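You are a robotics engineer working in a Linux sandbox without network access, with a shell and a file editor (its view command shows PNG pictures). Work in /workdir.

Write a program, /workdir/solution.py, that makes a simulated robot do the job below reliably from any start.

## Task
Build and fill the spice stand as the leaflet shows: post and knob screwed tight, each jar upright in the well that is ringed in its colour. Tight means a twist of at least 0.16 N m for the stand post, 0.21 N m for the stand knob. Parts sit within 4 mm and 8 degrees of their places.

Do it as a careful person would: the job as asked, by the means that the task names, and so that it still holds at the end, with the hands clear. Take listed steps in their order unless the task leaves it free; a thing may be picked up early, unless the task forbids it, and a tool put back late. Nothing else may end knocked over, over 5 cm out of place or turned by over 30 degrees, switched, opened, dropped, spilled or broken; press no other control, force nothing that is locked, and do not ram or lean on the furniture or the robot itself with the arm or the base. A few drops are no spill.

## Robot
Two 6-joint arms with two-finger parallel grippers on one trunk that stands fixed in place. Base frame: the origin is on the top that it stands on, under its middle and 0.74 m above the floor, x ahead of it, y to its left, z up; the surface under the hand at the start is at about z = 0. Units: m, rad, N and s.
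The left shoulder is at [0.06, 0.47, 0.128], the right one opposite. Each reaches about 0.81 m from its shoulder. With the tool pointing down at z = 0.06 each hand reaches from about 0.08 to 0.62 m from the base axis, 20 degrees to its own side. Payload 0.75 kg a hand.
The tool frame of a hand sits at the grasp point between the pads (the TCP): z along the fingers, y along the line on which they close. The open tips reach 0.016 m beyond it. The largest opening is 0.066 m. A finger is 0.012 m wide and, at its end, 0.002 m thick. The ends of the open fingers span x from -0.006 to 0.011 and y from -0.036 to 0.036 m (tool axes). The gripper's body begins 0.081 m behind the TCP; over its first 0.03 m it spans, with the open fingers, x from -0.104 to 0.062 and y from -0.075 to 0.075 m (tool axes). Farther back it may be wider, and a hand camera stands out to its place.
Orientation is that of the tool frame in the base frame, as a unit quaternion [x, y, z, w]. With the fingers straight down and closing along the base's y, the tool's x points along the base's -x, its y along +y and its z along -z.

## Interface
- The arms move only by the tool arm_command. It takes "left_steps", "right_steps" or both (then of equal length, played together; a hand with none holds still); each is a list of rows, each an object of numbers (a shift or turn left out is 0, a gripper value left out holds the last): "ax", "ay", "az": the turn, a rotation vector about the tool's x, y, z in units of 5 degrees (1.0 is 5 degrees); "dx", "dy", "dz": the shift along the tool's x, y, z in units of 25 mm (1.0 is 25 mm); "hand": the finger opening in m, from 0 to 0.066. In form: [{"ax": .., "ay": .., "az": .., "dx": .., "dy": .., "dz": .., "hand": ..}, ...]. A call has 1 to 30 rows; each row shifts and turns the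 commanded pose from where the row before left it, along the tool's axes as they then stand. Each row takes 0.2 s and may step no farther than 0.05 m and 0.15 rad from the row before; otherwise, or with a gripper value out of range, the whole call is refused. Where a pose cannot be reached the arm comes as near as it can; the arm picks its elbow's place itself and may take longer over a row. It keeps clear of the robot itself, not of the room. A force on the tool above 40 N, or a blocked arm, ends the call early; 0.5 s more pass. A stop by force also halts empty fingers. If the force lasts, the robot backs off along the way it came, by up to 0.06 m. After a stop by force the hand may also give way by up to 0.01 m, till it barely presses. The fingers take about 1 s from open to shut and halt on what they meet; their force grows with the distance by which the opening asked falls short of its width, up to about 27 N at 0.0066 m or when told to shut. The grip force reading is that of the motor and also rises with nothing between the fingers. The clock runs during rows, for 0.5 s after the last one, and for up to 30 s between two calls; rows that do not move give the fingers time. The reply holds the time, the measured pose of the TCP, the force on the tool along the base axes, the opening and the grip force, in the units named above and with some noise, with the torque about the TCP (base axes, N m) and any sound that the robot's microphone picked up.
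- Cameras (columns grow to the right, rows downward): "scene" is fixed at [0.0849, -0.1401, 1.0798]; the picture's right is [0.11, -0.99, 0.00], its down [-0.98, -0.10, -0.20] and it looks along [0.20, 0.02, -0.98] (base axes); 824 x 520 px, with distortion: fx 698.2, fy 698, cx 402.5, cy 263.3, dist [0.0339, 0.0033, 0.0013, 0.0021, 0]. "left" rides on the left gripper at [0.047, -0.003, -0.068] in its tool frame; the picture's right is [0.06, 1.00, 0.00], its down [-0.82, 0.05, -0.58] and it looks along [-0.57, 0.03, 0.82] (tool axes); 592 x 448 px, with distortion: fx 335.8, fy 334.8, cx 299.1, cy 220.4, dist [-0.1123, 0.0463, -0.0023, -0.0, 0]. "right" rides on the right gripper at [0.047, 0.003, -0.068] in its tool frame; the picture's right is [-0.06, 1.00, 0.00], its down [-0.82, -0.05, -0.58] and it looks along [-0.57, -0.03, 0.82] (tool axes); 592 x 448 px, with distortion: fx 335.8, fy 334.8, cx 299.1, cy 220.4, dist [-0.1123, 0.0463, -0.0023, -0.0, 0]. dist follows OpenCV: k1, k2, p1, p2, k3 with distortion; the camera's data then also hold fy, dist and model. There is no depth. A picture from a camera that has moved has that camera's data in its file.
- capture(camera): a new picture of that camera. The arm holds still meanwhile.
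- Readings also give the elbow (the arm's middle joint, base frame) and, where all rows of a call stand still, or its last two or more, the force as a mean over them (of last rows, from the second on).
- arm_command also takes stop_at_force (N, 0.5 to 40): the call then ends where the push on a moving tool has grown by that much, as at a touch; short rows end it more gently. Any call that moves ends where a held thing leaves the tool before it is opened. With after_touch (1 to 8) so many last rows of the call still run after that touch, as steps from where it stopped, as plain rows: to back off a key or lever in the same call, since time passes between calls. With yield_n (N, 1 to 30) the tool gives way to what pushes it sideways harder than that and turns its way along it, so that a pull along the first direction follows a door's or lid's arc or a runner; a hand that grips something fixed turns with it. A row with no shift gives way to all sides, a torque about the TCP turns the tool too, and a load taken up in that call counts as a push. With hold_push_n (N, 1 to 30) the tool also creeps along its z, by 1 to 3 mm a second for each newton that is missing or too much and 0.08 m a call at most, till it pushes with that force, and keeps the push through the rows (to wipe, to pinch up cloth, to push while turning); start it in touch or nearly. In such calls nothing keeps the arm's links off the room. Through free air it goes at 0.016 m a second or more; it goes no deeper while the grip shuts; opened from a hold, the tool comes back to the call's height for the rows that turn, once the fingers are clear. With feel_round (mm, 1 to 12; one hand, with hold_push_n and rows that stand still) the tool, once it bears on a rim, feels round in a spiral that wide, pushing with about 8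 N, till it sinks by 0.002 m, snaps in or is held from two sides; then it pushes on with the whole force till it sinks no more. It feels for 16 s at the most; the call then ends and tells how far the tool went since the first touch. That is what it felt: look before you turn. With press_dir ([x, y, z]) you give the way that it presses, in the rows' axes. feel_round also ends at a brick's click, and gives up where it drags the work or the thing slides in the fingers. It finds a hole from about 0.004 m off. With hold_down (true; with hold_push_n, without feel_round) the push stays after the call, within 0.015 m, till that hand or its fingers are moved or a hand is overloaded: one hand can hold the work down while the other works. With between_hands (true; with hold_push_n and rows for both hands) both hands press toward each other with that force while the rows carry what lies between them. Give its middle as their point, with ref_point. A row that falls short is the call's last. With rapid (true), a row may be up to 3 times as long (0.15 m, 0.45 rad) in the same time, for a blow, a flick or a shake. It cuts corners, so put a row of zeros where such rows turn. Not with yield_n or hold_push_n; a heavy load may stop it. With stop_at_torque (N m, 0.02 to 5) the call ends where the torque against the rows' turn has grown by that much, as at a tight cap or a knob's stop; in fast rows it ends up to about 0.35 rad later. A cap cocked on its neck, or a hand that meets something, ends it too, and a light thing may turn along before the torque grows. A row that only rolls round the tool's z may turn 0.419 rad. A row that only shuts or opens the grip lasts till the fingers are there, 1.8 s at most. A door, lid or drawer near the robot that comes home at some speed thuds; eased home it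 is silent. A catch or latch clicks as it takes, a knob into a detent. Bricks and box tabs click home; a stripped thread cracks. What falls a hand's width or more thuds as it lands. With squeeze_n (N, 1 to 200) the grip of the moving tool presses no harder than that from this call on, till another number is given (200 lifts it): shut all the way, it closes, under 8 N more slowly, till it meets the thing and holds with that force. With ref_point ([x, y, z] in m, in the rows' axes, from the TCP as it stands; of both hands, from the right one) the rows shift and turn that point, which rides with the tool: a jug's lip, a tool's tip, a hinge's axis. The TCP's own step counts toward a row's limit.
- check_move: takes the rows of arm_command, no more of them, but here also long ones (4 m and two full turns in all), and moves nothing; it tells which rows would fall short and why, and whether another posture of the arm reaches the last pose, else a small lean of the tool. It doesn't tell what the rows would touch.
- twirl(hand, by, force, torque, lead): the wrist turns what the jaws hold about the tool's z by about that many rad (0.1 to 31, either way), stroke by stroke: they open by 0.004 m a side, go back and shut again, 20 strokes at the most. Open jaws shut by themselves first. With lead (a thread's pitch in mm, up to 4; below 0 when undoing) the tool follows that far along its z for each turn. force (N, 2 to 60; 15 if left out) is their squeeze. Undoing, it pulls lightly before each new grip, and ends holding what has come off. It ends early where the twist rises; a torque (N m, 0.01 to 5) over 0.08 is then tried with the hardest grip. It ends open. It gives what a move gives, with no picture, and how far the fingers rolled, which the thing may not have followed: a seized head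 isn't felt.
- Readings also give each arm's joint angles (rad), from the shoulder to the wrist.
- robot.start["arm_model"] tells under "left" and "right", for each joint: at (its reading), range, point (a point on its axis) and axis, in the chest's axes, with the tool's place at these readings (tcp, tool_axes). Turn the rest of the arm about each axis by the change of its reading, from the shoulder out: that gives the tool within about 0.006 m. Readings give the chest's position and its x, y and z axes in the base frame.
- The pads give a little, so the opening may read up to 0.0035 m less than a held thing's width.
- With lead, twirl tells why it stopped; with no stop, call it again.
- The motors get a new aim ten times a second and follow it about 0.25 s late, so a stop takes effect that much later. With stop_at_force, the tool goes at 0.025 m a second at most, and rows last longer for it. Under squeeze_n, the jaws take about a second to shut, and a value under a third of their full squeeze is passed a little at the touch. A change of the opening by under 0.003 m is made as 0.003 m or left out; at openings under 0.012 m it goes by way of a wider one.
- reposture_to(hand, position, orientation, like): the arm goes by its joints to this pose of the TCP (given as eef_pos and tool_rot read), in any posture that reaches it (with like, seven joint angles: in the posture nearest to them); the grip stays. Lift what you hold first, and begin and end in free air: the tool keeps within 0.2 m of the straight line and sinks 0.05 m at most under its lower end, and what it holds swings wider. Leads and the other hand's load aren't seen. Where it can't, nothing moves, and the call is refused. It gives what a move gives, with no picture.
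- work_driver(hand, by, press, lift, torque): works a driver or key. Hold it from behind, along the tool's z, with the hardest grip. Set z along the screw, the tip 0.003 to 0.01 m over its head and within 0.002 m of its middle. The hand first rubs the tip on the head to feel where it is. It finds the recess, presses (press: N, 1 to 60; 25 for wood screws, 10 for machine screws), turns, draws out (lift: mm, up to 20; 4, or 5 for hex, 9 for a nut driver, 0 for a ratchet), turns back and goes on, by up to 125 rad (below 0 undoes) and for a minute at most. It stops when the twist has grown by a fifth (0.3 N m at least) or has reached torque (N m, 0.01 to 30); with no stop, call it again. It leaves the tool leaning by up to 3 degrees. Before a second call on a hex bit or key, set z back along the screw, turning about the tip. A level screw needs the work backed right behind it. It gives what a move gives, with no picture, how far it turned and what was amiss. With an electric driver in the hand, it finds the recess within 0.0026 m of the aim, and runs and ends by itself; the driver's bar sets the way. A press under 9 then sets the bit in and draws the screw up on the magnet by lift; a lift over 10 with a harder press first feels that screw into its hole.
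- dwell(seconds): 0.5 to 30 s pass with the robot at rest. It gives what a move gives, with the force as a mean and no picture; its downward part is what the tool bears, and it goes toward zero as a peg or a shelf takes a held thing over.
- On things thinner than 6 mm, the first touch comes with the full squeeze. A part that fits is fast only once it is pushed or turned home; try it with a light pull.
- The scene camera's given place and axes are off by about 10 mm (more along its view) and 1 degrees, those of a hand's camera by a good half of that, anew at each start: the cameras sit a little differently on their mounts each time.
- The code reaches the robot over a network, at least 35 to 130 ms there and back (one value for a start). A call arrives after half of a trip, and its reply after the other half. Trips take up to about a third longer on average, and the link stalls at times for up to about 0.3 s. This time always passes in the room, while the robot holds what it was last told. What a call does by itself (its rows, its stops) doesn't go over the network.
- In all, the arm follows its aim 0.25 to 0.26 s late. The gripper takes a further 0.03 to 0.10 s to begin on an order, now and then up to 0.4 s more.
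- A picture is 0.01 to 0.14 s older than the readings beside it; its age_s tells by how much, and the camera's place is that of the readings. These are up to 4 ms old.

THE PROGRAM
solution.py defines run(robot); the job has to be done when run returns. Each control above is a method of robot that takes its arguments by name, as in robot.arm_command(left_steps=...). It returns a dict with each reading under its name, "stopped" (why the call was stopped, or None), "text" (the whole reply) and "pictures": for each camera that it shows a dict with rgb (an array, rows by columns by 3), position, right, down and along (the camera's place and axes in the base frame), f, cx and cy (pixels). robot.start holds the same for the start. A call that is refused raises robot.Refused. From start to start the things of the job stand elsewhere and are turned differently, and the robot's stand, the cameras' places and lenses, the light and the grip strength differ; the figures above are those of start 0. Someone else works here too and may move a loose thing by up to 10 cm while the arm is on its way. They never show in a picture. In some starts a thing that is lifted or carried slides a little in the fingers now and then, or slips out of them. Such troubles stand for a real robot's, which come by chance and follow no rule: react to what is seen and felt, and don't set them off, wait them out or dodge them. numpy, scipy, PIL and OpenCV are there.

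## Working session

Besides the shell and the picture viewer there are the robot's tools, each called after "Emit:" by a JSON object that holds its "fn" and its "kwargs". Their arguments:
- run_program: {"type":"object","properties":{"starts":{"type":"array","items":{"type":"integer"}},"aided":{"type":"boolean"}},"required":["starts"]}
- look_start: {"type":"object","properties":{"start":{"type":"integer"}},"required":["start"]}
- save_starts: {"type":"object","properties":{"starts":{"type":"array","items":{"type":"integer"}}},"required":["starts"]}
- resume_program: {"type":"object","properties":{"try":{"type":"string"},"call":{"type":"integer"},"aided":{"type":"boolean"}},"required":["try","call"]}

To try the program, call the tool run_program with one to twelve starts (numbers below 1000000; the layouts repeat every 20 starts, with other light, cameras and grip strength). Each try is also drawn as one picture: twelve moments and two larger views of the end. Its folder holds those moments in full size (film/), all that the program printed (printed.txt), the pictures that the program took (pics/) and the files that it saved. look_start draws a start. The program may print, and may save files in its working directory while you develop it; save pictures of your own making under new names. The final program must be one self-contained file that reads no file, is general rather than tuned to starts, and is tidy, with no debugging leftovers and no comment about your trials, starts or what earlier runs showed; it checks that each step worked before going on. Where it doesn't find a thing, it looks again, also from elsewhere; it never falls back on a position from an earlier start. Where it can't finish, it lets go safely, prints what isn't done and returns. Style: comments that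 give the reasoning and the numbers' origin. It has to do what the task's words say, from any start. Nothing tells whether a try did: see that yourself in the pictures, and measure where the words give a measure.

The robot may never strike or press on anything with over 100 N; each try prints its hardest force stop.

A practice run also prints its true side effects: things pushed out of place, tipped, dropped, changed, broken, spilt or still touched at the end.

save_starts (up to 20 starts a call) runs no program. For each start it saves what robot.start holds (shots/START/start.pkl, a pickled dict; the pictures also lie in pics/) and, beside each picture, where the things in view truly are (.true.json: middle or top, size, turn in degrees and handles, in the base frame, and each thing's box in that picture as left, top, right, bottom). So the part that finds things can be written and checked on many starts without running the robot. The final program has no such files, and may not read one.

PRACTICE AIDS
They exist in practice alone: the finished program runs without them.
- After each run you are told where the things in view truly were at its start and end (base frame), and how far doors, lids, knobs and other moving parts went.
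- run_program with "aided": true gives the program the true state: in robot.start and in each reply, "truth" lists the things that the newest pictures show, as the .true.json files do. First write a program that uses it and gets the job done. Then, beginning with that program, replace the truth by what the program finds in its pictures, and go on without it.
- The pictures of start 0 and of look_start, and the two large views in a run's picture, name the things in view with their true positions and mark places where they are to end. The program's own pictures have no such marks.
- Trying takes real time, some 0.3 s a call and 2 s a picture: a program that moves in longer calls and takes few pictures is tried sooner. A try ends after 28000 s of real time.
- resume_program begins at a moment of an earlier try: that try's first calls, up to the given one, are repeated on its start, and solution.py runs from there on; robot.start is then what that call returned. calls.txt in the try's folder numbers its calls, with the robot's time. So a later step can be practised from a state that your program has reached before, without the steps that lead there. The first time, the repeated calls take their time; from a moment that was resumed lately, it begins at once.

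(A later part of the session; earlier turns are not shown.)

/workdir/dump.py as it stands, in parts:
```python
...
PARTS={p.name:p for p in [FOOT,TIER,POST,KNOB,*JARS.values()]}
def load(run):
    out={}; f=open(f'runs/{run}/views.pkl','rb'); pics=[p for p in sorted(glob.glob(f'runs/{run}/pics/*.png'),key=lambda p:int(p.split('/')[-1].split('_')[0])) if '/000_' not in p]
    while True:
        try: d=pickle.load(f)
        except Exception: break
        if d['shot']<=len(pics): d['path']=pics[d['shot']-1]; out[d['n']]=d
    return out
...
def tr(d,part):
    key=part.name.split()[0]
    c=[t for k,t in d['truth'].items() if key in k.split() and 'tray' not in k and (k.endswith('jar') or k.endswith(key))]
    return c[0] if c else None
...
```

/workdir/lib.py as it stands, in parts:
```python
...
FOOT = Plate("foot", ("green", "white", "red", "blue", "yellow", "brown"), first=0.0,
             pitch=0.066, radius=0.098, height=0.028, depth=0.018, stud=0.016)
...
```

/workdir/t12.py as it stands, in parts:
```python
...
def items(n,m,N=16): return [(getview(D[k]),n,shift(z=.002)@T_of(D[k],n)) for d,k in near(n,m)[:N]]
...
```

```bash
cd /workdir && cat src/g_lookout.py; cat spy.py ed.py build.sh sm.sh dump.py dbg.py
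```

```text
# ---------------------------------------------------------------------------------------------
# Knowing where the parts are

def grid(x, y, step, z=(0, 0)):
    """Points this far apart that fill the spans in x, y and z."""
    spans = (np.linspace(a, b, 1 + int(round((b - a) / step))) for a, b in (x, y, z))
    return np.stack(np.meshgrid(*spans), axis=-1).reshape(-1, 3)


class Lookout:
    """Keeps the room's record true, with the hands' cameras: the scene camera may look past an
    arm or along the table. `unsure` holds the parts whose recorded place no picture has
    confirmed yet, or that one has missed there."""
    TABLE = (0.08, 0.50), (-0.68, 0.56)  # As far as the hands can work, in x and in y.
    MIDDLE = np.array([0.33, -0.05, 0.0])

    def __init__(self, room, arms):
        self.room, self.places, self.arms = room, room.places, arms
        self.unsure = set(SEATS)

    def make_way(self, arm=None):
        for other in self.arms:
            if other is not arm:
                other.park()

    def viewpoints(self, arm, target, distances):
        """Clear postures in which the camera sees the target just short of the fingertips (27
        degrees from the tool's axis), and the ways from the target to the camera."""
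        outward, tools = bearing(target - arm.linkage.shoulder), []
        for turn, slant, distance in itertools.product(range(-150, 151, 25), range(10, 60, 12),
                                                       distances):
            axes = facing(outward + turn * DEG, (slant - 27) * DEG)
            eye = target + distance * rot_z(outward + turn * DEG) @ rot_y(-slant * DEG) @ UP
            tools.append(pose(axes, eye - axes @ arm.mount[:3, 3]))
        q = np.array([arm.linkage.joints(T) for T in tools])
        # The fingers stay above the post's height, in case a part stands where none is recorded.
        clear = (arm.clearance(q) > 0.04) & (np.array(tools)[:, 2, 3] > 0.17)
        return q[clear], (np.array(tools) @ arm.mount)[clear, :3, 3] - target

    def sight_foot(self, arm):
        """Fit the camera's mount to the fingers, and the foot to nine very different views."""
        self.make_way(arm)
        x, y, _ = target = self.places[FOOT][:3, 3]
        q, _ = self.viewpoints(arm, target, (0.24, 0.3, 0.36))
        if not len(q):
            raise Trouble(f"the {arm.side} hand can't get a view of the foot")
        chosen = [q[arm.sweep(q, np.median(q, axis=0)).argmin()]]
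        while len(chosen) < 9:
            chosen.append(q[np.min([arm.sweep(q, c) for c in chosen], axis=0).argmax()])
        views, mounts = [], []
        while chosen:
            nearest = chosen.pop(int(arm.sweep(np.array(chosen), arm.q()).argmin()))
            arm.travel(arm.linkage.tool(nearest))
            views.append(arm.capture())
            mounts.append(to_vector(inverse(arm.linkage.tool(arm.reading)) @ views[-1].pose))
        arm.given_mount = from_vector(np.mean(mounts, axis=0))
        region = (x - 0.18, x + 0.18, y - 0.18, y + 0.18)
        fits = [(view, find_plate(view, FOOT, FOOT.height, region)) for view in views]
        fits = [(view, fit) for view, fit in fits if fit.hits > 120]
        if len(fits) < 5:
            raise Trouble(f"the {arm.side} camera saw the foot too seldom")
        gain = colour_gain([(view, fit.pose) for view, fit in fits])
        arm.gain = arm.gain * gain
        # In the mean of the pictures only the fingers stay sharp.
        steady = copy.copy(views[0])
        steady.rgb = (np.mean([view.rgb for view in views], axis=0) * gain).astype(np.float32)
        steady.pose = arm.given_mount
        fingers = find_fingers(steady, arm.gap, np.eye(4))
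        if fingers.hits < 50:
            raise Trouble(f"the {arm.side} camera doesn't show its fingers clearly")
        arm.mount = inverse(fingers.pose) @ arm.given_mount
        for view, fit in fits:
            fit.pose = inverse(view.pose) @ fit.pose
        return [(arm.reading_of(view), fit) for view, fit in fits]

    def calibrate(self):
        """Find the foot and calibrate both arms on it."""
        fits = (self.anywhere(view, FOOT) for view in self.search_views(self.MIDDLE))
        fit = next(filter(None, fits), None)
        if not fit:
            raise Trouble("the foot is not to be found")
        self.places[FOOT] = shift(z=FOOT.height)
        self.room.put(FOOT, fit.pose)
        foot, worst = fit_linkages({arm: self.sight_foot(arm) for arm in self.arms},
                                   self.places[FOOT])
        self.room.put(FOOT, foot)
        # The first arm looks once more, in case the foot has been moved meanwhile.
        fits = (self.near(view, FOOT)[0] for view in self.views_of(foot[:3, 3], arms=self.arms[:1]))
        if worst > 5 or not any(fit and apart(fit.pose, foot) < 0.005 for fit in fits):
            raise Trouble("the views of the foot don't agree")

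    def survey(self):
        """Make a first record of what stands to the left and to the right of the foot."""
        views = [view for side in (0.3, -0.3) for view in itertools.islice(
            self.views_of(self.places[FOOT][:3, 3] + (0, side, 0), 0.36, 15), 2)]
        for part in (TIER, *JARS.values(), POST, KNOB):
            fits = [self.anywhere(view, part, lying=False) for view in views]
            if any(fits):
                self.room.put(part, max(filter(None, fits), key=lambda fit: fit.score).pose)

    def prepare(self):
        self.calibrate()
        self.survey()

    def uncovered(self, view, part):
        """The view without the parts that may stand before this one."""
        T, eye = self.places[part], view.pose
        things = {**self.places, **{arm.held: arm.tool() @ arm.in_hand
                                    for arm in self.arms if arm.held}}
        hulls = []
        for other, S in things.items():
            higher = apply(S, other.middle)[2] > apply(T, part.middle)[2]
            if Plate in (type(part), type(other)):
                covers = higher
            else:
                covers = other not in self.places or apart(S, eye) < apart(T, eye)
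            if covers and other is not part:
                hulls += [apply(S, skin_of([solid])) for solid in other.solids]
        return view.without(hulls)

    def near(self, view, part, reach=0.012):
        """The fit of a part within this reach of its recorded place, or None; and the share of
        its edges that would show there."""
        T, view = self.places[part], self.uncovered(view, part)
        edges = part.edges(apply(inverse(T), view.pose[:3, 3]))[0]
        shown = view.shows(apply(T, edges))
        if shown * len(edges) < 25:
            return None, shown
        distance = np.linalg.norm(apply(T, part.middle) - view.pose[:3, 3])
        if isinstance(part, Plate):
            spread = [0.005, 0.005, 0.002, 0.008, 0.008, 0.05]
            starts = sorted(grid((-reach, reach), (-reach, reach), reach / 2), key=np.linalg.norm)
            for start in starts:
                fit = fit_edges(view, part, shift(*start) @ T, spread, (10, 5, 3, 1.5))
                if fit.hits >= 20 and fit.share > 0.6:
                    return fit, shown
            return None, shown
        step = np.clip(distance / 60, 0.002, 0.004)
        feet = T[:3, 3] + grid((-reach, reach), (-reach, reach), step)
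        fit = find_turned(view, part, feet, 0 * feet + T[:3, 2], step,
                          [0.01, 0.01, 0.003, 0.04, 0.04, 1e-6], T)
        return (fit if fit and fit.share > 0.5 else None), shown

    def anywhere(self, view, part, wrong=(), lying=True):
        """Search the table for a part, standing or lying, except at places known to be wrong."""
        if isinstance(part, Plate):
            fit = find_plate(view, part, part.height + 0.002, np.ravel(self.TABLE))
            return fit if fit.hits > 80 and fit.share > 0.7 else None
        # Other parts and the dark insides of the wells could be taken for it.
        plates = [(p, self.places[p]) for p in (FOOT, TIER) if p in self.places]
        view = view.without(
            [apply(T, p.skin) for p, T in self.places.items() if isinstance(p, Turned)]
            + [apply(T, well + 0.021 * circle(12)) for p, T in plates for well in p.wells.values()])
        fits = []
        for step, axes in [(0.004, [UP])] + lying * [(0.007, circle(24))]:
            spots = grid(*self.TABLE, step) + 0.003 * UP
            for T in wrong:
                spots = spots[np.linalg.norm(spots[:, :2] - apply(T, part.middle)[:2], axis=1) > 0.02]
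            for plate, T in plates:
                over = np.linalg.norm(spots[:, :2] - T[:2, 3], axis=1) < plate.radius
                spots[over, 2] = T[2, 3]
                if len(axes) == 1:
                    spots = np.vstack([spots, apply(T, list(plate.wells.values())) - plate.depth * UP])
            feet = np.vstack([spots + (1 - axis[2]) * (part.radius * UP - part.height / 2 * axis)
                              for axis in axes])
            loose = 0.02 if len(axes) == 1 else 0.15
            fit = find_turned(view, part, feet, np.repeat(axes, len(spots), axis=0), step,
                              [0.01, 0.01, loose / 15, loose, loose, 1e-6])
            fits += [fit] if fit and fit.share > 0.55 and fit.hits > 50 else []
            if fits and fits[0].share > 0.7:
                break
        return max(fits, key=lambda f: f.score, default=None)

    def review(self, view, parts):
        """Bring the record of these parts up to date from a picture."""
        fits = {}
        for part in set(parts) & set(self.places):
            fit, shown = self.near(view, part, 0.016 if part in self.unsure else 0.008)
            if fit and shown > 0.35:
                fits[part] = fit.pose
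            elif shown > 0.7:
                self.unsure.add(part)
        # A shift that the parts share is the arm's own error in this posture, up to 10 mm. The
        # hidden ones go along with it, and one that has shifted otherwise needs another look.
        shifts = {p: apply(T, p.middle) - apply(self.places[p], p.middle) for p, T in fits.items()}
        shared = np.median(list(shifts.values()), axis=0) if len(shifts) > 2 else None
        for part in set(parts) & set(self.places):
            if part in fits:
                self.room.put(part, fits[part])
                self.unsure.discard(part)
                if shared is not None and np.linalg.norm(shifts[part] - shared) > 0.008:
                    self.unsure.add(part)
            elif shared is not None:
                self.room.put(part, shift(*shared) @ self.places[part])

    def loose_parts(self, around, reach):
        return [p for p, T in self.places.items()
                if p not in self.room.stand and apart(T, around) < reach]

    def views_of(self, target, distance=0.27, slant=30, ignore=(), arms=None):
        """Pictures of a point from two sides by each hand in turn, the nearer hand first, from
        about this distance and this many degrees off the vertical."""
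        for arm in arms or sorted(self.arms, key=lambda a: abs(target - a.linkage.shoulder)[1]):
            self.make_way(arm)
            q, rays = self.viewpoints(arm, target, distance * np.array([0.85, 1, 1.25]))
            if len(q):
                sight = target + np.linspace(0.02, 0.6, 20)[:, None] * rays[:, None]
                cost = ((self.room.clearance(sight, -1, (arm.side, *ignore)) < 0.01)
                        + 2 * abs(np.linalg.norm(rays, axis=1) / distance - 1)
                        + abs(np.arccos(unit(rays)[:, 2]) - slant * DEG)
                        + 0.3 * arm.sweep(q, arm.q()) + 0.1 * abs(q[:, 5]))
                for _ in range(2):
                    best = q[cost.argmin()]
                    cost += 2 * (arm.sweep(q, best) < 0.15)
                    arm.travel(arm.linkage.tool(best))
                    yield self.look(arm)

    def look(self, arm):
        """A picture by one hand, with the other arm and the arms' bases blotted out."""
        shapes = [shape for other in self.arms if other is not arm for shape in other.shapes()]
        return arm.look().without(shapes + [apply(T, skin_of(solids)) for T, solids in self.room.bases])

    def inspect(self, part):
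        """Go and look at a part and what stands round it; tells whether it is there."""
        self.unsure.add(part)
        for view in self.views_of(apply(self.places[part], part.middle), ignore=[part]):
            self.review(view, {part, *self.loose_parts(self.places[part], 0.2)})
            if part not in self.unsure:
                return True
        return False

    def search_views(self, last):
        """The table bit by bit, beginning where a part was last known."""
        for target in [last] + sorted(grid((0.2, 0.44), (-0.6, 0.48), 0.24),
                                      key=lambda p: np.linalg.norm(p - last)):
            yield from itertools.islice(self.views_of(target, 0.36, 20), 2)

    def find(self, part):
        """Search for a part that is not where it was thought to be."""
        last, wrong = self.places.get(part, self.places[FOOT]), []
        for view in self.search_views(last[:3, 3]):
            for _ in range(2):
                self.places.pop(part, None)
                fit = self.anywhere(view, part, wrong)
                if not fit:
                    break
                self.room.put(part, fit.pose)
                if self.inspect(part):
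                    return
                wrong.append(fit.pose)
        self.places.pop(part, None)
        raise Trouble(f"the {part.name} is not to be found")

    def make_sure(self):
        while self.unsure:
            part = min(self.unsure, key=lambda p: (p not in self.places, p.name))
            if not (part in self.places and self.inspect(part)):
                self.find(part)

    def measure_held(self, arm, view):
        """Measure how a part sits in the fingers: it may have slid, or swung about the line
        between the pads."""
        part = arm.held
        swung = [view.tool @ pose(rot_y(a * DEG), 0.008 * UP) @ shift(z=-0.008) @ arm.in_hand
                 for a in sorted(range(-32, 33, 4), key=abs)]
        if isinstance(part, Plate):
            fit = max((fit_edges(view, part, T, [0.005] * 3 + [0.05] * 3, (16, 8, 4, 2, 1.5))
                       for T in swung[:9]), key=lambda f: f.score)
        else:
            slides = grid((-0.008, 0.008), (0, 0), 0.002, (-0.01, 0.024)) @ view.tool[:3, :3].T
            fit = find_turned(view, part, np.vstack([T[:3, 3] + slides for T in swung]),
                              np.repeat([T[:3, 2] for T in swung], len(slides), axis=0), 0.002,
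                              [0.005] * 3 + [0.06, 0.06, 1e-6], swung[0])
        if not fit or fit.share < 0.45:
            raise Trouble(f"the {part.name} is not seen in the fingers")
        arm.in_hand = inverse(view.tool) @ fit.pose
        return fit



import pickle, time, traceback
np.set_printoptions(precision=4, suppress=True, linewidth=220)
class Spy:
    def __init__(s,robot): s.robot=robot; s.start=robot.start; s.Refused=robot.Refused; s.truth={}; s.note(robot.start); s.n=0; s.t=0; s.shots=0
    def note(s,r):
        for t in r.get('truth',[]): s.truth[t['name']]=t
    def __getattr__(s,n):
        def f(**k):
            r=getattr(s.robot,n)(**k); s.note(r); s.n+=1; s.shots+=n=='capture'; s.t=r.get('time_s',s.t)
            odd=[l for l in r.get('text','').split('\n') if not l.startswith(('time_s','left_','right_','chest','left joints','right joints','head pan'))]
            if odd and n!='capture': print('    call',s.n,n,f't{s.t:.0f}',str(odd)[:400])
            return r
        return f
    def of(s,part):
        key=part.name.split()[0]
        c=[t for k,t in s.truth.items() if key in k.split() and 'tray' not in k and (k.endswith('jar') or k.endswith(key))]
        return c[0] if c else None
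SPY=None
def err(part,T):
    t=SPY.of(part)
    if not t or T is None: return ''
    c=apply(T,{FOOT:(0,0,-0.006),TIER:(0,0,-0.01)}.get(part,(0,0,part.height/2)))
    return f"err {((c-t['centre'])*1000).round().astype(int)} tilt {lean(T)/DEG:.1f}/{t['tilt']}"+(f" yaw {bearing(T[:,0])/DEG:.1f}/{t['yaw']}" if isinstance(part,Plate) else '')
def nm(a):
    if isinstance(a,Arm): return a.side
    if hasattr(a,'name'): return a.name
    if isinstance(a,Grip): return f'tilt{np.arccos(-a.in_hand[2,2])/DEG:.0f}'
    if isinstance(a,np.ndarray) and a.shape==(4,4): return str(a[:3,3].round(3))
    return ''
def trace(cls,name,after=None,head=True):
    f=getattr(cls,name)
    def g(self,*a,**k):
        if head: print(f'[{SPY.n} t{SPY.t:.0f} cpu{time.process_time():.0f}]',name,*[nm(x) for x in a],flush=True)
        r=f(self,*a,**k)
        if after: after(self,r,*a)
        return r
    setattr(cls,name,g)
def a_near(self,r,view,part,*a):
    f,sh=r; print(f'      {SPY.n} near',part.name,f'shown {sh:.2f}',*( (f.hits,f'{f.share:.2f}',err(part,f.pose)) if f else ('NONE',)))
def a_any(self,f,view,part,*a):
    if f or len(a): print(f'      {SPY.n} anywhere',part.name,*( (f.hits,f'{f.share:.2f}',err(part,f.pose)) if f else ('NONE',)))
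def a_held(self,r,arm,view):
    print(f'      {SPY.n} held',(arm.in_hand[:3,3]*1000).round(1),arm.in_hand[:3,2].round(3),r.hits,f'{r.share:.2f}','gap',arm.gap,err(arm.held,view.tool@arm.in_hand))
def a_sight(self,r,arm,w):
    o=r[0]; print(f'    {SPY.n} sight off',(r[1][:3,:3]@o[:3,3]*1000).round(1),f'{lean(o)/DEG:.1f} deg','F',arm.reply[arm.side+'_contact_force'])
def a_seat(self,r,view,part):
    t=SPY.of(part); f=SPY.of(SEATS[part][0]); print('    SEATED',part.name,t and (t['centre'],t['tilt']),f and (f['centre'],f['yaw']))
def spy(robot):
    global SPY
    SPY=Spy(robot)
    import sys; sys.stdout=open('log.txt','w',buffering=1)
    look=Arm.look; DUMP=open('views.pkl','wb')
    def dump(v,room,arm=None):
        pickle.dump(dict(n=SPY.n,shot=SPY.shots,lens=v.lens,pose=v.pose,tool=getattr(v,'tool',None),side=arm and arm.side,gap=arm and arm.gap,gain=arm.gain,held=arm and arm.held and arm.held.name,in_hand=arm and arm.in_hand,
            places={p.name:T for p,T in room.places.items()},stand=[p.name for p in room.stand],truth=dict(SPY.truth),mask=np.packbits(np.isnan(v.rgb[...,0]))),DUMP); DUMP.flush(); return v
    Arm.look=lambda self: dump(look(self),self.room,self)
    for n in ('install','pick','lower','put_aside','relay','recover','tighten','free_hand','post_watcher'):
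        if hasattr(Job,n): trace(Job,n)
    for n in ('inspect','find','calibrate','survey'):
        if hasattr(Lookout,n): trace(Lookout,n)
    trace(Lookout,'near',a_near,False); trace(Lookout,'anywhere',a_any,False); trace(Lookout,'measure_held',a_held,False)
    trace(Job,'sight',a_sight,False); trace(Job,'check_seat',a_seat,False)
    f=globals()['fit_linkages']
    def g(s,foot):
        t=time.process_time(); r=f(s,foot); print('   calib',[len(v) for v in s.values()],round(r[1],1),err(FOOT,r[0]),[(a.linkage.offsets/DEG).round(1) for a in s],round(time.process_time()-t,1)); return r
    globals()['fit_linkages']=g
    return SPY

def run(robot):
    robot=spy(robot)
    try: Job(robot).work()
    except Exception: traceback.print_exc(file=__import__('sys').stdout)
    print('END',SPY.n,SPY.t,SPY.shots,time.process_time())
_bm=best_move
def best_move(arms,part,start,end,tilts):
    m=_bm(arms,part,start,end,tilts); print('      plan',part.name,start[:3,3].round(3),end[:3,3].round(3),m and (round(m[0]*1000),nm(m[1]),nm(m[2]))); return m
_roll=Arm.roll
def roll(self,angle,*a,**k):
    r=_roll(self,angle,*a,**k); print(f'      {SPY.n} roll {angle:.2f} -> {self.reading[5]:.2f}',self.reply[self.side+'_ft_torque'][2],self.reply[self.side+'_contact_force'][2],self.gap,r or ''); return r
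Arm.roll=roll
def sub(path, old, new):
    path='/workdir/src/'+[f for f in __import__('os').listdir('/workdir/src') if f.startswith(path)][0] if '/' not in path else path
    s=open(path).read(); assert s.count(old)==1,(path,old,s.count(old)); open(path,'w').write(s.replace(old,new))
def cut(path, a, b, new):
    path='/workdir/src/'+[f for f in __import__('os').listdir('/workdir/src') if f.startswith(path)][0]
    s=open(path).read(); i=s.index(a); j=s.index(b,i) if b else len(s); open(path,'w').write(s[:i]+new+s[j:])
#!/bin/bash
cd /workdir; cat src/*.py > lib.py; cat lib.py "$@" > solution.py; python3 -m py_compile solution.py
#!/bin/bash
# summary of a run: sm.sh 023 [lines]
for d in runs/$1_*; do echo "=== $d"; grep -E 'Trouble|Not in place|built|END|Traceback|Error|    call|\] find' $d/log.txt | grep -v -E 'the torque|torque against' | sed -e 's/; the commanded.*//' -e 's/ cpu[0-9]*//' | cut -c1-140 | uniq -c | sed -e 's/  */ /g' | head -${2:-14}; done
from dbg import *
PARTS={p.name:p for p in [FOOT,TIER,POST,KNOB,*JARS.values()]}
def load(run):
    out={}; f=open(f'runs/{run}/views.pkl','rb'); pics=[p for p in sorted(glob.glob(f'runs/{run}/pics/*.png'),key=lambda p:int(p.split('/')[-1].split('_')[0])) if '/000_' not in p]
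    while True:
        try: d=pickle.load(f)
        except Exception: break
        if d['shot']<=len(pics): d['path']=pics[d['shot']-1]; out[d['n']]=d
    return out
def view(d):
    v=View(loadpic(d['path']),d.get('gain',1.0)); v.pose=d['pose']; v.tool=d['tool']; v.raw=loadpic(d['path'])['rgb']
    v.rgb[np.unpackbits(d['mask'])[:v.rgb[...,0].size].reshape(v.rgb.shape[:2])>0]=np.nan; return v
def world(d):
    class A: pass
    room=Room([]); room.places.update({PARTS[n]:T.copy() for n,T in d['places'].items()}); room.stand={PARTS[n] for n in d['stand']}
    a=A(); a.held=PARTS.get(d['held']); a.in_hand=d['in_hand']; a.tool=lambda: d['tool']; a.gap=d['gap']
    return Lookout(room,[a]),a
def tr(d,part):
    key=part.name.split()[0]
    c=[t for k,t in d['truth'].items() if key in k.split() and 'tray' not in k and (k.endswith('jar') or k.endswith(key))]
    return c[0] if c else None
def over(v,part,T,im=None,sc=1):
    im=v.raw.copy() if im is None else im
    if sc!=1 and im.shape==v.raw.shape: im=big(im,sc)
    points,along,inward,paints=part.edges(apply(inverse(T),v.pose[:3,3])); C=inverse(v.pose)@T
    at,n=edge_pixels(v,lambda p:apply(C,p),points,along,inward); off,mer,ins=nearest_edges(v,at,n,1.5,paints,part.behind)
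    for q,o,m,i in zip(at,off,mer,ins): cv2.circle(im,tuple(((q+.5)*sc-.5).round().astype(int).tolist()),2,(0,255,255) if m>.15 and abs(o)<1 else (255,0,0) if i else (255,255,0),-1)
    return im
import pickle, json, time, sys, glob
from lib import *
np.set_printoptions(precision=4, suppress=True, linewidth=200)
def M(ims,c,out,sc=0.75,rot=True):
    ims=[cv2.resize(np.ascontiguousarray((i[::-1,::-1] if rot else i)[:,:,::-1]),None,fx=sc,fy=sc,interpolation=cv2.INTER_AREA if sc<1 else cv2.INTER_CUBIC) for i in ims]
    while len(ims)%c: ims.append(ims[0]*0)
    cv2.imwrite(out,np.vstack([np.hstack(ims[i:i+c]) for i in range(0,len(ims),c)]))
def draw(im,v,model,T,col=(0,255,255),sc=1):
    P=model.edges(apply(inverse(T),v.pose[:3,3]))[0]
    for q in v.pixels(apply(T,P)): cv2.circle(im,tuple(((q+.5)*sc-.5).round().astype(int).tolist()),1,col,-1)
def big(rgb,sc=2): return cv2.resize(rgb,None,fx=sc,fy=sc,interpolation=cv2.INTER_CUBIC)
def loadpic(path):
    d=json.load(open(path[:-4]+'.json')); d['rgb']=cv2.imread(path)[:,:,::-1].copy(); return d
def readpose(r,h): return pose(Rotation.from_quat(r[h+'_tool_rot']).as_matrix(),r[h+'_eef_pos'])
def grid(x0,x1,y0,y1,z,step):
    x,y=np.meshgrid(np.arange(x0,x1,step),np.arange(y0,y1,step)); F=np.c_[x.ravel(),y.ravel(),0*x.ravel()+z]; return F,0*F+UP
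```

```bash
cd /workdir && ls runs | tail -20; ls runs/023_106* ; ./sm.sh 023 8; nproc; cat x8.py | head -40
```

```text
019_start7
020_start2
020_start7
020_start8
022_start100
022_start102
022_start103
022_start107
022_start108
022_start113
022_start116
022_start117
023_start104
023_start106
023_start111
023_start113
023_start115
023_start116
023_start117
023_start119
=== runs/023_start104
 1 The stand is built and filled.
 1 END 681 1077.1 181 69.912799931
=== runs/023_start106
 1 [65 t137] find brown jar
 4 Trouble: there is no way to bring the brown jar to its place
 1 call 314 arm_command t610 ['stopped in row 10 (right hand): the held thing left the tool
 1 Trouble: the right arm was stopped on its way: stopped in row 10 (right hand): the held thing left the tool
 1 [340 t658] find white jar
 2 Trouble: there is no way to bring the white jar to its place
 1 Trouble: the left hand has no room for the red jar
 3 Trouble: there is no way to bring the red jar to its place
=== runs/023_start111
 1 call 360 arm_command t560 ['stopped in row 8 (left hand): the held thing left the tool
 1 Trouble: the fingers stand 0 mm apart: they don't hold the blue jar
 1 call 436 arm_command t668 ["stopped in row 6 (right hand): the force on the tool changed by as much as was asked
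 1 The stand is built and filled.
 1 END 807 1219.7 226 78.067458499
=== runs/023_start113
 1 call 567 arm_command t924 ['stopped in row 5 (left hand): the held thing left the tool
 1 Trouble: the left arm was stopped on its way: stopped in row 5 (left hand): the held thing left the tool
 1 [581 t951] find foot
 1 Trouble: the foot is not to be found
 1 [652 t1097] find teal jar
 1 Traceback (most recent call last):
 1 KeyError: <<run_path>.Plate object at 0x7fe898f0c590>
 1 END 652 1097.4 188 65.664091796
=== runs/023_start115
 1 [64 t133] find knob
 1 Trouble: not where expected: pink jar, white jar
 1 Trouble: not where expected: red jar
 1 [395 t634] find red jar
 1 call 630 arm_command t985 ['stopped in row 4 (left hand): the held thing left the tool
 1 Trouble: the left arm was stopped on its way: stopped in row 4 (left hand): the held thing left the tool
 1 [646 t1012] find foot
 1 Trouble: the foot is not to be found
=== runs/023_start116
 1 The stand is built and filled.
 1 END 662 1052.1 187 66.229327784
=== runs/023_start117
 1 Trouble: not where expected: green jar
 1 [195 t326] find green jar
 1 The stand is built and filled.
 1 END 770 1212.5 212 80.681098623
=== runs/023_start119
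 1 [66 t149] find brown jar
 1 [72 t166] find knob
 1 Trouble: not where expected: green jar
 1 [235 t449] find green jar
 1 The stand is built and filled.
 1 END 689 1154.6 190 81.373741345
2

def lower(self,arm,watcher,rest):
    part, entry = arm.held, SEATS[arm.held][2]
    T = self.posture(arm, part, self.seat(part), arm.in_hand, arm.grip_used.narrow, hover(part))
    arm.travel(arm.above(T, hover(part) + 0.025))
    rng=np.random.default_rng(SPY.n)
    for k,var in enumerate(list(rng.permutation(5))+list(rng.permutation(5))+[1,1,1]):
        T=self.align(arm,watcher); before=arm.in_hand.copy(); t0=SPY.t; foot=self.places[FOOT].copy()
        if var==0: arm.slide(shift(z=entry-0.009)@T,stop_at_force=25)
        elif var in (1,2):
            r=(0.0015,0.0025)[var-1]
            arm.slide(shift(z=entry)@T,*[shift(*(r*c+(entry-0.002-0.007*i/16)*UP))@T for i,c in enumerate(np.vstack([circle(8)]*2))],shift(z=entry-0.009)@T,stop_at_force=25)
        elif var==3:
            arm.slide(shift(z=entry-0.003)@T,stop_at_force=25)
            arm.send([{}]*3,hold_push_n=5,feel_round=3,press_dir=(-arm.tool()[2,:3]).tolist()); arm.lose_command()
        else:
            C=T@arm.in_hand
            arm.slide(shift(z=entry-0.003)@T,*[shift(z=entry-z)@C@pose(rot_z(a*DEG))@inverse(arm.in_hand) for z,a in ((0.005,5),(0.008,-5),(0.009,0))],stop_at_force=25)
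        off,seat=self.sight(arm,watcher)
        print(f'RES {var} z {off[2,3]*1000:.1f} swing {np.linalg.norm(to_vector(inverse(before)@arm.in_hand)[3:])/DEG:.1f} Fz {arm.reply[arm.side+"_contact_force"][2]} t {SPY.t-t0:.0f} foot {apart(foot,self.places[FOOT])*1000:.1f}',arm.side,nm(arm.grip_used))
        if k>=9 and off[2,3]<entry-0.005:
            arm.slide(shift(z=-0.002)@T,stop_at_force=25); return
        arm.rise(hover(part)+0.012-off[2,3])
        if not arm.command_known: arm.fix_command()
        arm.slide(shift(*rng.normal(size=2)*0.003,hover(part)+0.015)@T)
    raise Trouble('no')
Job.lower=lower
STEPS[:]=[[JARS[c] for c in ('green','yellow','red','blue')]]ls: cannot access 'runs/023_106*': No such file or directory
```

View /workdir/start0/pics/000_scene.png

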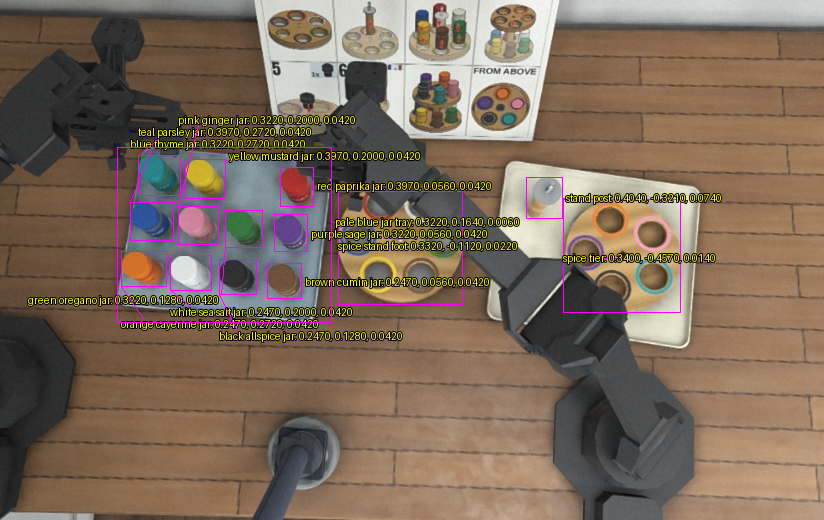

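```bash
cd /workdir && ls runs/023_start106; for d in runs/02[23]_*; do n=$(grep -n 'held thing left' $d/log.txt | head -1 | cut -d: -f1); if [ -n "$n" ]; then echo "=== $d"; sed -n "$((n-4)),$((n+12))p" $d/log.txt | cut -c1-330; fi; done
```

```text
calls.txt
film
film.png
log.txt
pics
printed.txt
solution.py
views.pkl
=== runs/022_start108
      251 near blue jar shown 0.33 42 0.78 err [-5  4  3] tilt 0.3/0
      251 near white jar shown 0.77 78 0.76 err [-3  4  2] tilt 0.5/0
      254 near white jar shown 1.00 113 0.90 err [-2  4  1] tilt 0.4/0
[256 t406 cpu27] put_aside left [0.19  0.    0.002]
    call 257 arm_command t408 ['stopped in row 2 (left hand): the held thing left the tool; the commanded pose is now the measured one']
Trouble: the left arm was stopped on its way: stopped in row 2 (left hand): the held thing left the tool; the commanded pose is now the measured one
[257 t408 cpu27] recover
[261 t414 cpu27] inspect black jar
      264 near pink jar shown 0.99 105 0.67 err [-4  3  3] tilt 0.5/0
      264 near black jar shown 1.00 153 0.87 err [-1  2  1] tilt 0.3/0
      264 near red jar shown 0.64 85 0.78 err [-1  5  2] tilt 1.0/0
      264 near orange jar shown 0.17 NONE
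      264 near yellow jar shown 0.73 81 0.76 err [-5  4  4] tilt 0.4/0
      264 near purple jar shown 1.00 139 0.77 err [-1  3  3] tilt 0.2/0
      264 near blue jar shown 0.79 126 0.72 err [-4  2  2] tilt 0.4/0
      264 near white jar shown 1.00 122 0.81 err [-3  2  3] tilt 0.2/0
[264 t417 cpu28] inspect foot
=== runs/023_start106
      308 near purple jar shown 0.81 117 0.89 err [-3  1  0] tilt 0.2/0
      308 near white jar shown 1.00 118 0.83 err [-3  3  1] tilt 0.4/0
      311 near white jar shown 1.00 126 0.96 err [-3  3  0] tilt 0.2/0
[313 t607 cpu70] lower right right 
    call 314 arm_command t610 ['stopped in row 10 (right hand): the held thing left the tool; the commanded pose is now the measured one']
Trouble: the right arm was stopped on its way: stopped in row 10 (right hand): the held thing left the tool; the commanded pose is now the measured one
[314 t610 cpu70] recover
[317 t614 cpu70] install white jar
[317 t614 cpu70] inspect brown jar
      321 near knob shown 1.00 122 0.77 err [-3  3 -2] tilt 0.2/0
      321 near white jar shown 0.54 NONE
      321 near brown jar shown 0.68 NONE
      323 near knob shown 1.00 133 0.86 err [-3  4 -1] tilt 0.8/0
      323 near white jar shown 0.42 NONE
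      323 near brown jar shown 0.55 NONE
      326 near knob shown 1.00 136 0.80 err [-1  0 -3] tilt 0.4/0
      326 near white jar shown 0.87 NONE
=== runs/023_start111
      355 near black jar shown 0.17 NONE
      355 near teal jar shown 0.68 94 0.90 err [-2  0  1] tilt 0.1/0
      355 near pink jar shown 0.79 120 0.94 err [-2  1  1] tilt 0.2/0
      358 near blue jar shown 1.00 140 0.92 err [-1  0  1] tilt 0.1/0
    call 360 arm_command t560 ['stopped in row 8 (left hand): the held thing left the tool; the commanded pose is now the measured one']
Trouble: the fingers stand 0 mm apart: they don't hold the blue jar
[360 t560 cpu48] recover
[364 t566 cpu48] install blue jar
[364 t566 cpu48] inspect blue jar
      367 near blue jar shown 1.00 149 0.85 err [-2  0  1] tilt 0.2/0
      367 near orange jar shown 1.00 161 0.91 err [-1  0  2] tilt 0.3/0
      367 near black jar shown 0.44 54 0.90 err [-2  0  0] tilt 0.4/0
      367 near teal jar shown 0.69 92 0.84 err [-2  0  2] tilt 0.4/0
      367 near pink jar shown 1.00 158 0.91 err [-2  0  2] tilt 0.2/0
[367 t569 cpu49] inspect foot
      370 near foot shown 0.41 99 0.93 err [-4  1  0] tilt 0.1/0 yaw -85.3/-85.0
      370 near purple jar shown 0.99 108 0.89 err [-4 -1  1] tilt 0.2/0
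=== runs/023_start113
      561 near teal jar shown 1.00 142 0.88 err [-2  7  1] tilt 0.7/0
      561 near orange jar shown 0.00 NONE
      564 near teal jar shown 1.00 136 0.91 err [-2  6 -1] tilt 0.7/0
[566 t918 cpu58] lower left left 
    call 567 arm_command t924 ['stopped in row 5 (left hand): the held thing left the tool; the commanded pose is now the measured one']
Trouble: the left arm was stopped on its way: stopped in row 5 (left hand): the held thing left the tool; the commanded pose is now the measured one
[567 t924 cpu62] recover
[570 t928 cpu62] install teal jar
[570 t928 cpu62] inspect foot
      574 near foot shown 0.23 31 0.91 err [6 5 0] tilt 0.0/0 yaw -86.4/-88.0
      576 near foot shown 0.13 NONE
      579 near foot shown 0.22 25 0.64 err [6 5 0] tilt 0.0/0 yaw -86.5/-88.0
      581 near foot shown 0.18 27 0.79 err [6 5 0] tilt 0.0/0 yaw -86.6/-88.0
[581 t951 cpu62] find foot
      584 anywhere foot NONE
      586 anywhere foot NONE
      588 anywhere foot NONE
=== runs/023_start115
      622 near purple jar shown 0.39 55 0.87 err [-4  2  0] tilt 0.1/0
      625 near pink jar shown 0.90 124 0.91 err [-1  2  0] tilt 0.8/0
      627 near pink jar shown 1.00 143 0.92 err [-1  2  0] tilt 0.9/0
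[629 t983 cpu72] put_aside left [0.24  0.08  0.002]
    call 630 arm_command t985 ['stopped in row 4 (left hand): the held thing left the tool; the commanded pose is now the measured one']
Trouble: the left arm was stopped on its way: stopped in row 4 (left hand): the held thing left the tool; the commanded pose is now the measured one
[630 t985 cpu72] recover
[633 t989 cpu72] install pink jar
[633 t989 cpu72] inspect black jar
      636 near black jar shown 1.00 160 0.91 err [0 2 0] tilt 0.7/0
      636 near purple jar shown 1.00 155 0.86 err [-2  3  2] tilt 0.1/0
      636 near orange jar shown 0.42 50 0.75 err [2 2 0] tilt 0.3/0
      636 near pink jar shown 0.95 NONE
[636 t991 cpu72] inspect foot
      639 near foot shown 0.16 22 0.92 err [-6  3  0] tilt 0.0/0 yaw -81.8/-82.0
      641 near foot shown 0.20 39 0.93 err [-3  0  0] tilt 0.1/0 yaw -82.3/-82.0
      644 near foot shown 0.20 36 0.84 err [-6 -1  0] tilt 0.0/0 yaw -82.7/-82.0
```

```bash
cd /workdir && cat > t30.py <<'EOF'
from dump import *
import sys
for run,name,n0 in (('023_start113','teal jar',567),('023_start115','pink jar',630),('023_start106','white jar',314),('022_start108','white jar',257)):
    D=load(run); ks=sorted(D)
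    b=[k for k in ks if k<n0][-1]; e=ks[-1]
    print(run,name,'before',tr(D[b],PARTS[name])['centre'],'after',{k:v for k,v in tr(D[e],PARTS[name]).items() if k in('centre','tilt','yaw')},'foot',tr(D[e],FOOT)['centre'])
    for k,t in D[e]['truth'].items():
        if t.get('tilt',0)>5: print('   ',k,t['centre'],t['tilt'])
print(D[e]['truth'].keys())
for k,t in D[e]['truth'].items():
    if 'tray' in k or 'leaf' in k: print(t)
EOF
python3 t30.py; grep -n -B1 -A1 -E '^ *(56[5-8]) ' runs/023_start113/calls.txt | cut -c1-300; ls runs/023_start113/film
```

```text
023_start113 teal jar before [0.4, 0.36, 0.042] after {'centre': [0.423, 0.331, 0.042], 'yaw': -8.0, 'tilt': 0} foot [0.331, -0.075, 0.022]
023_start115 pink jar before [0.317, 0.244, 0.042] after {'centre': [0.318, 0.227, 0.042], 'yaw': 9.0, 'tilt': 0} foot [0.311, -0.121, 0.022]
023_start106 white jar before [0.414, 0.006, 0.038] after {'centre': [0.374, -0.102, 0.048], 'yaw': -20.0, 'tilt': 89} foot [0.332, -0.112, 0.022]
    white sea salt jar [0.374, -0.102, 0.048] 89
022_start108 white jar before [0.234, 0.228, 0.042] after {'centre': [0.385, -0.142, 0.048], 'yaw': -3.0, 'tilt': 0} foot [0.327, -0.107, 0.022]
dict_keys(['spice stand foot', 'spice tier', 'green oregano jar', 'white sea salt jar', 'red paprika jar', 'blue thyme jar', 'yellow mustard jar', 'brown cumin jar', 'orange cayenne jar', 'purple sage jar', 'black allspice jar', 'teal parsley jar', 'pink ginger jar', 'stand post', 'stand knob', 'spice leaflet', 'cream parts tray', 'pale blue jar tray'])
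{'name': 'spice leaflet', 'centre': [0.602, -0.1, 0.133], 'size': [0.42, 0.193, 0.265], 'yaw': -86.0, 'tilt': 0, 'foot_top_z': [0.0, 0.265]}
{'name': 'cream parts tray', 'centre': [0.339, -0.404, 0.01], 'size': [0.31, 0.26, 0.02], 'yaw': -89.0, 'tilt': 0, 'foot_top_z': [0.0, 0.02]}
{'name': 'pale blue jar tray', 'centre': [0.312, 0.199, 0.006], 'size': [0.31, 0.26, 0.012], 'yaw': -85.0, 'tilt': 0, 'foot_top_z': [0.0, 0.012]}
564-564 914.1 s capture
565:565 915.6 s arm_command
566:566 917.8 s arm_command
567:567 923.6 s arm_command
568:568 924.7 s dwell
569-569 926.4 s arm_command
00_0s.png
01_42s.png
02_83s.png
03_136s.png
04_198s.png
05_279s.png
06_351s.png
07_491s.png
08_672s.png
09_829s.png
10_973s.png
11_1098s.png
```

```bash
cd /workdir && grep -n -E 'brown|anywhere knob' runs/023_start106/log.txt | cut -c1-120 | head -40; grep -h -E 'anywhere (brown|knob|post)' runs/023_start11[59]/log.txt | cut -c1-120; cat t24.py; cat t26.py
```

```text
18:      56 anywhere brown jar 70 0.71 err [  15 -504   21] tilt 1.2/0
32:      56 anywhere knob 102 0.72 err [-4  5 -2] tilt 0.0/0
33:      56 anywhere knob 89 0.64 err [-3  5 -2] tilt 0.3/0
45:[59 t125 cpu24] inspect brown jar
49:      62 near brown jar shown 1.00 NONE
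53:      64 near brown jar shown 1.00 NONE
54:[65 t137 cpu25] find brown jar
55:      67 anywhere brown jar 82 0.74 err [ -2  32 -21] tilt 97.5/0
56:[67 t139 cpu29] inspect brown jar
66:      70 near brown jar shown 0.85 NONE
76:      72 near brown jar shown 1.00 NONE
86:      75 near brown jar shown 1.00 NONE
96:      77 near brown jar shown 1.00 NONE
97:      77 anywhere brown jar NONE
98:      79 anywhere brown jar 66 0.72 err [  15 -501   21] tilt 1.2/0
99:[79 t179 cpu37] inspect brown jar
103:      81 near brown jar shown 1.00 93 0.53 err [   5 -503    8] tilt 2.2/0
107:      83 near brown jar shown 1.00 95 0.54 err [  11 -490    4] tilt 3.1/0
108:      84 anywhere brown jar 51 0.91 err [  10 -288  -22] tilt 94.6/0
109:[84 t187 cpu41] inspect brown jar
112:      86 near brown jar shown 0.89 NONE
115:      88 near brown jar shown 0.87 NONE
118:      91 near brown jar shown 0.92 72 0.55 err [  10 -273  -25] tilt 94.5/0
121:      93 near brown jar shown 0.79 41 0.54 err [  24 -267  -25] tilt 94.0/0
135:      99 near brown jar shown 0.00 NONE
258:[247 t437 cpu53] install brown jar
259:      plan brown jar [ 0.306 -0.187  0.02 ] [ 0.274 -0.145  0.01 ] None
260:[247 t437 cpu53] relay brown jar 
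261:      plan brown jar [ 0.306 -0.187  0.02 ] [ 0.16  -0.1    0.002] None
262:      plan brown jar [ 0.306 -0.187  0.02 ] [0.41  0.01  0.002] None
263:      plan brown jar [ 0.306 -0.187  0.02 ] [ 0.17  -0.13   0.002] None
264:      plan brown jar [ 0.306 -0.187  0.02 ] [ 0.45  -0.03   0.002] None
265:      plan brown jar [ 0.306 -0.187  0.02 ] [ 0.16  -0.16   0.002] None
266:      plan brown jar [ 0.306 -0.187  0.02 ] [ 0.19  -0.17   0.002] None
267:      plan brown jar [ 0.306 -0.187  0.02 ] [ 0.34  -0.28   0.002] None
268:      plan brown jar [ 0.306 -0.187  0.02 ] [ 0.38  -0.28   0.002] None
269:      plan brown jar [ 0.306 -0.187  0.02 ] [ 0.41  -0.28   0.002] None
270:      plan brown jar [ 0.306 -0.187  0.02 ] [ 0.38  -0.31   0.002] None
271:      plan brown jar [ 0.306 -0.187  0.02 ] [ 0.41  -0.31   0.002] None
272:Trouble: there is no way to bring the brown jar to its place
      56 anywhere brown jar 107 0.75 err [-1  4 -1] tilt 0.5/0
      56 anywhere brown jar 69 0.68 err [   6 -526   20] tilt 1.4/0
      56 anywhere post 53 0.96 err [-6  5 -1] tilt 0.3/0
      56 anywhere post 143 0.85 err [-5  0 -1] tilt 0.7/0
      56 anywhere post 131 0.84 err [-2 -2 -2] tilt 0.4/0
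      66 anywhere knob NONE
      68 anywhere knob NONE
      70 anywhere knob NONE
      72 anywhere knob 121 0.85 err [-5 -1 -2] tilt 0.0/0
      57 anywhere post 160 0.83 err [-2  3 -1] tilt 0.4/0
      57 anywhere post 154 0.84 err [-2  3 -1] tilt 0.5/0
      69 anywhere brown jar 52 0.90 err [-6  1 -1] tilt 0.4/0
      75 anywhere knob NONE
      77 anywhere knob NONE
      80 anywhere knob NONE
      82 anywhere knob NONE
      84 anywhere knob 138 0.80 err [-2 -2 -2] tilt 0.2/0
import re,glob,sys,collections,numpy as np
S=collections.defaultdict(list)
for f in sum((glob.glob(f'runs/{r}_*/log.txt') for r in sys.argv[1:]),[]):
    for l in open(f):
        m=re.match(r'\s+(\d+) (near|anywhere) (\w+)(?: jar)? (?:shown ([\d.]+) )?(\d+) ([\d.]+) err \[(.*?)\]',l)
        if m:
            e=np.linalg.norm([int(x) for x in m[7].split()]); S[(m[2],m[3],e<20)].append((float(m[6]),int(m[5])))
        m=re.match(r'\s+(\d+) held \[.*?\] \[.*?\] (\d+) ([\d.]+) gap ([\d.]+)',l)
        if m: S[('held',cur,True)].append((float(m[3]),int(m[2])))
        m=re.match(r'\[.*\] pick \w+ (\w+)',l)
        if m: cur=m[1]
for k in sorted(S):
    a=np.array(S[k]); print(*k,len(a),'share',np.percentile(a[:,0],[0,2,10,50,100]).round(2),'hits',np.percentile(a[:,1],[0,10,50,100]).round())
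# regression of the fits on stored views: python3 t26.py OLD|NEW
import sys
if sys.argv[1]=='OLD':
    import importlib.util; sp=importlib.util.spec_from_file_location('lib','tmp/lib_old.py'); m=importlib.util.module_from_spec(sp); sp.loader.exec_module(m); sys.modules['lib']=m
from dump import *
R={(r[0],r[1]):r for r in pickle.load(open('tmp/col.pkl','rb'))}
S=collections.defaultdict(list)
for run in sorted({k[0] for k in R if k[0].startswith('022')}):
    D=load(run)
    for d in list(D.values())[::2]:
        r=R.get((run,d['side']))
        if not r or 'foot' not in d['places'] or d['n']<50: continue
        d['gain']=PAINTS['wood']/r[2] if sys.argv[1]=='OLD' else PAINTS['ring']/r[3]['white']
        v=view(d); L,a=world(d)
        if a.held and a.held is not TIER:
            try: s=L.measure_held(a,v).share
            except Trouble: s=0
            S['held '+a.held.name].append(s)
        for p,T in list(L.places.items()):
            t=tr(d,p)
            if t and np.linalg.norm(np.array(t['centre'][:2])-T[:2,3])<0.014 and (isinstance(p,Plate) or np.linalg.norm(T[:3,3]-v.pose[:3,3])<(0.15 if p in L.room.stand else 0.33)):
                if isinstance(p,Plate) or p not in L.room.stand or p in (POST,KNOB):
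                    f,sh=L.near(v,p,0.008)
                    if sh>0.4: S['near '+p.name].append(f.share if f else 0)
for k in sorted(S): a=np.array(S[k]); print(k.replace(' jar',''),len(a),'fail',(a==0).sum(),np.percentile(a[a>0],[0,10,50]).round(2) if a.any() else '')
```

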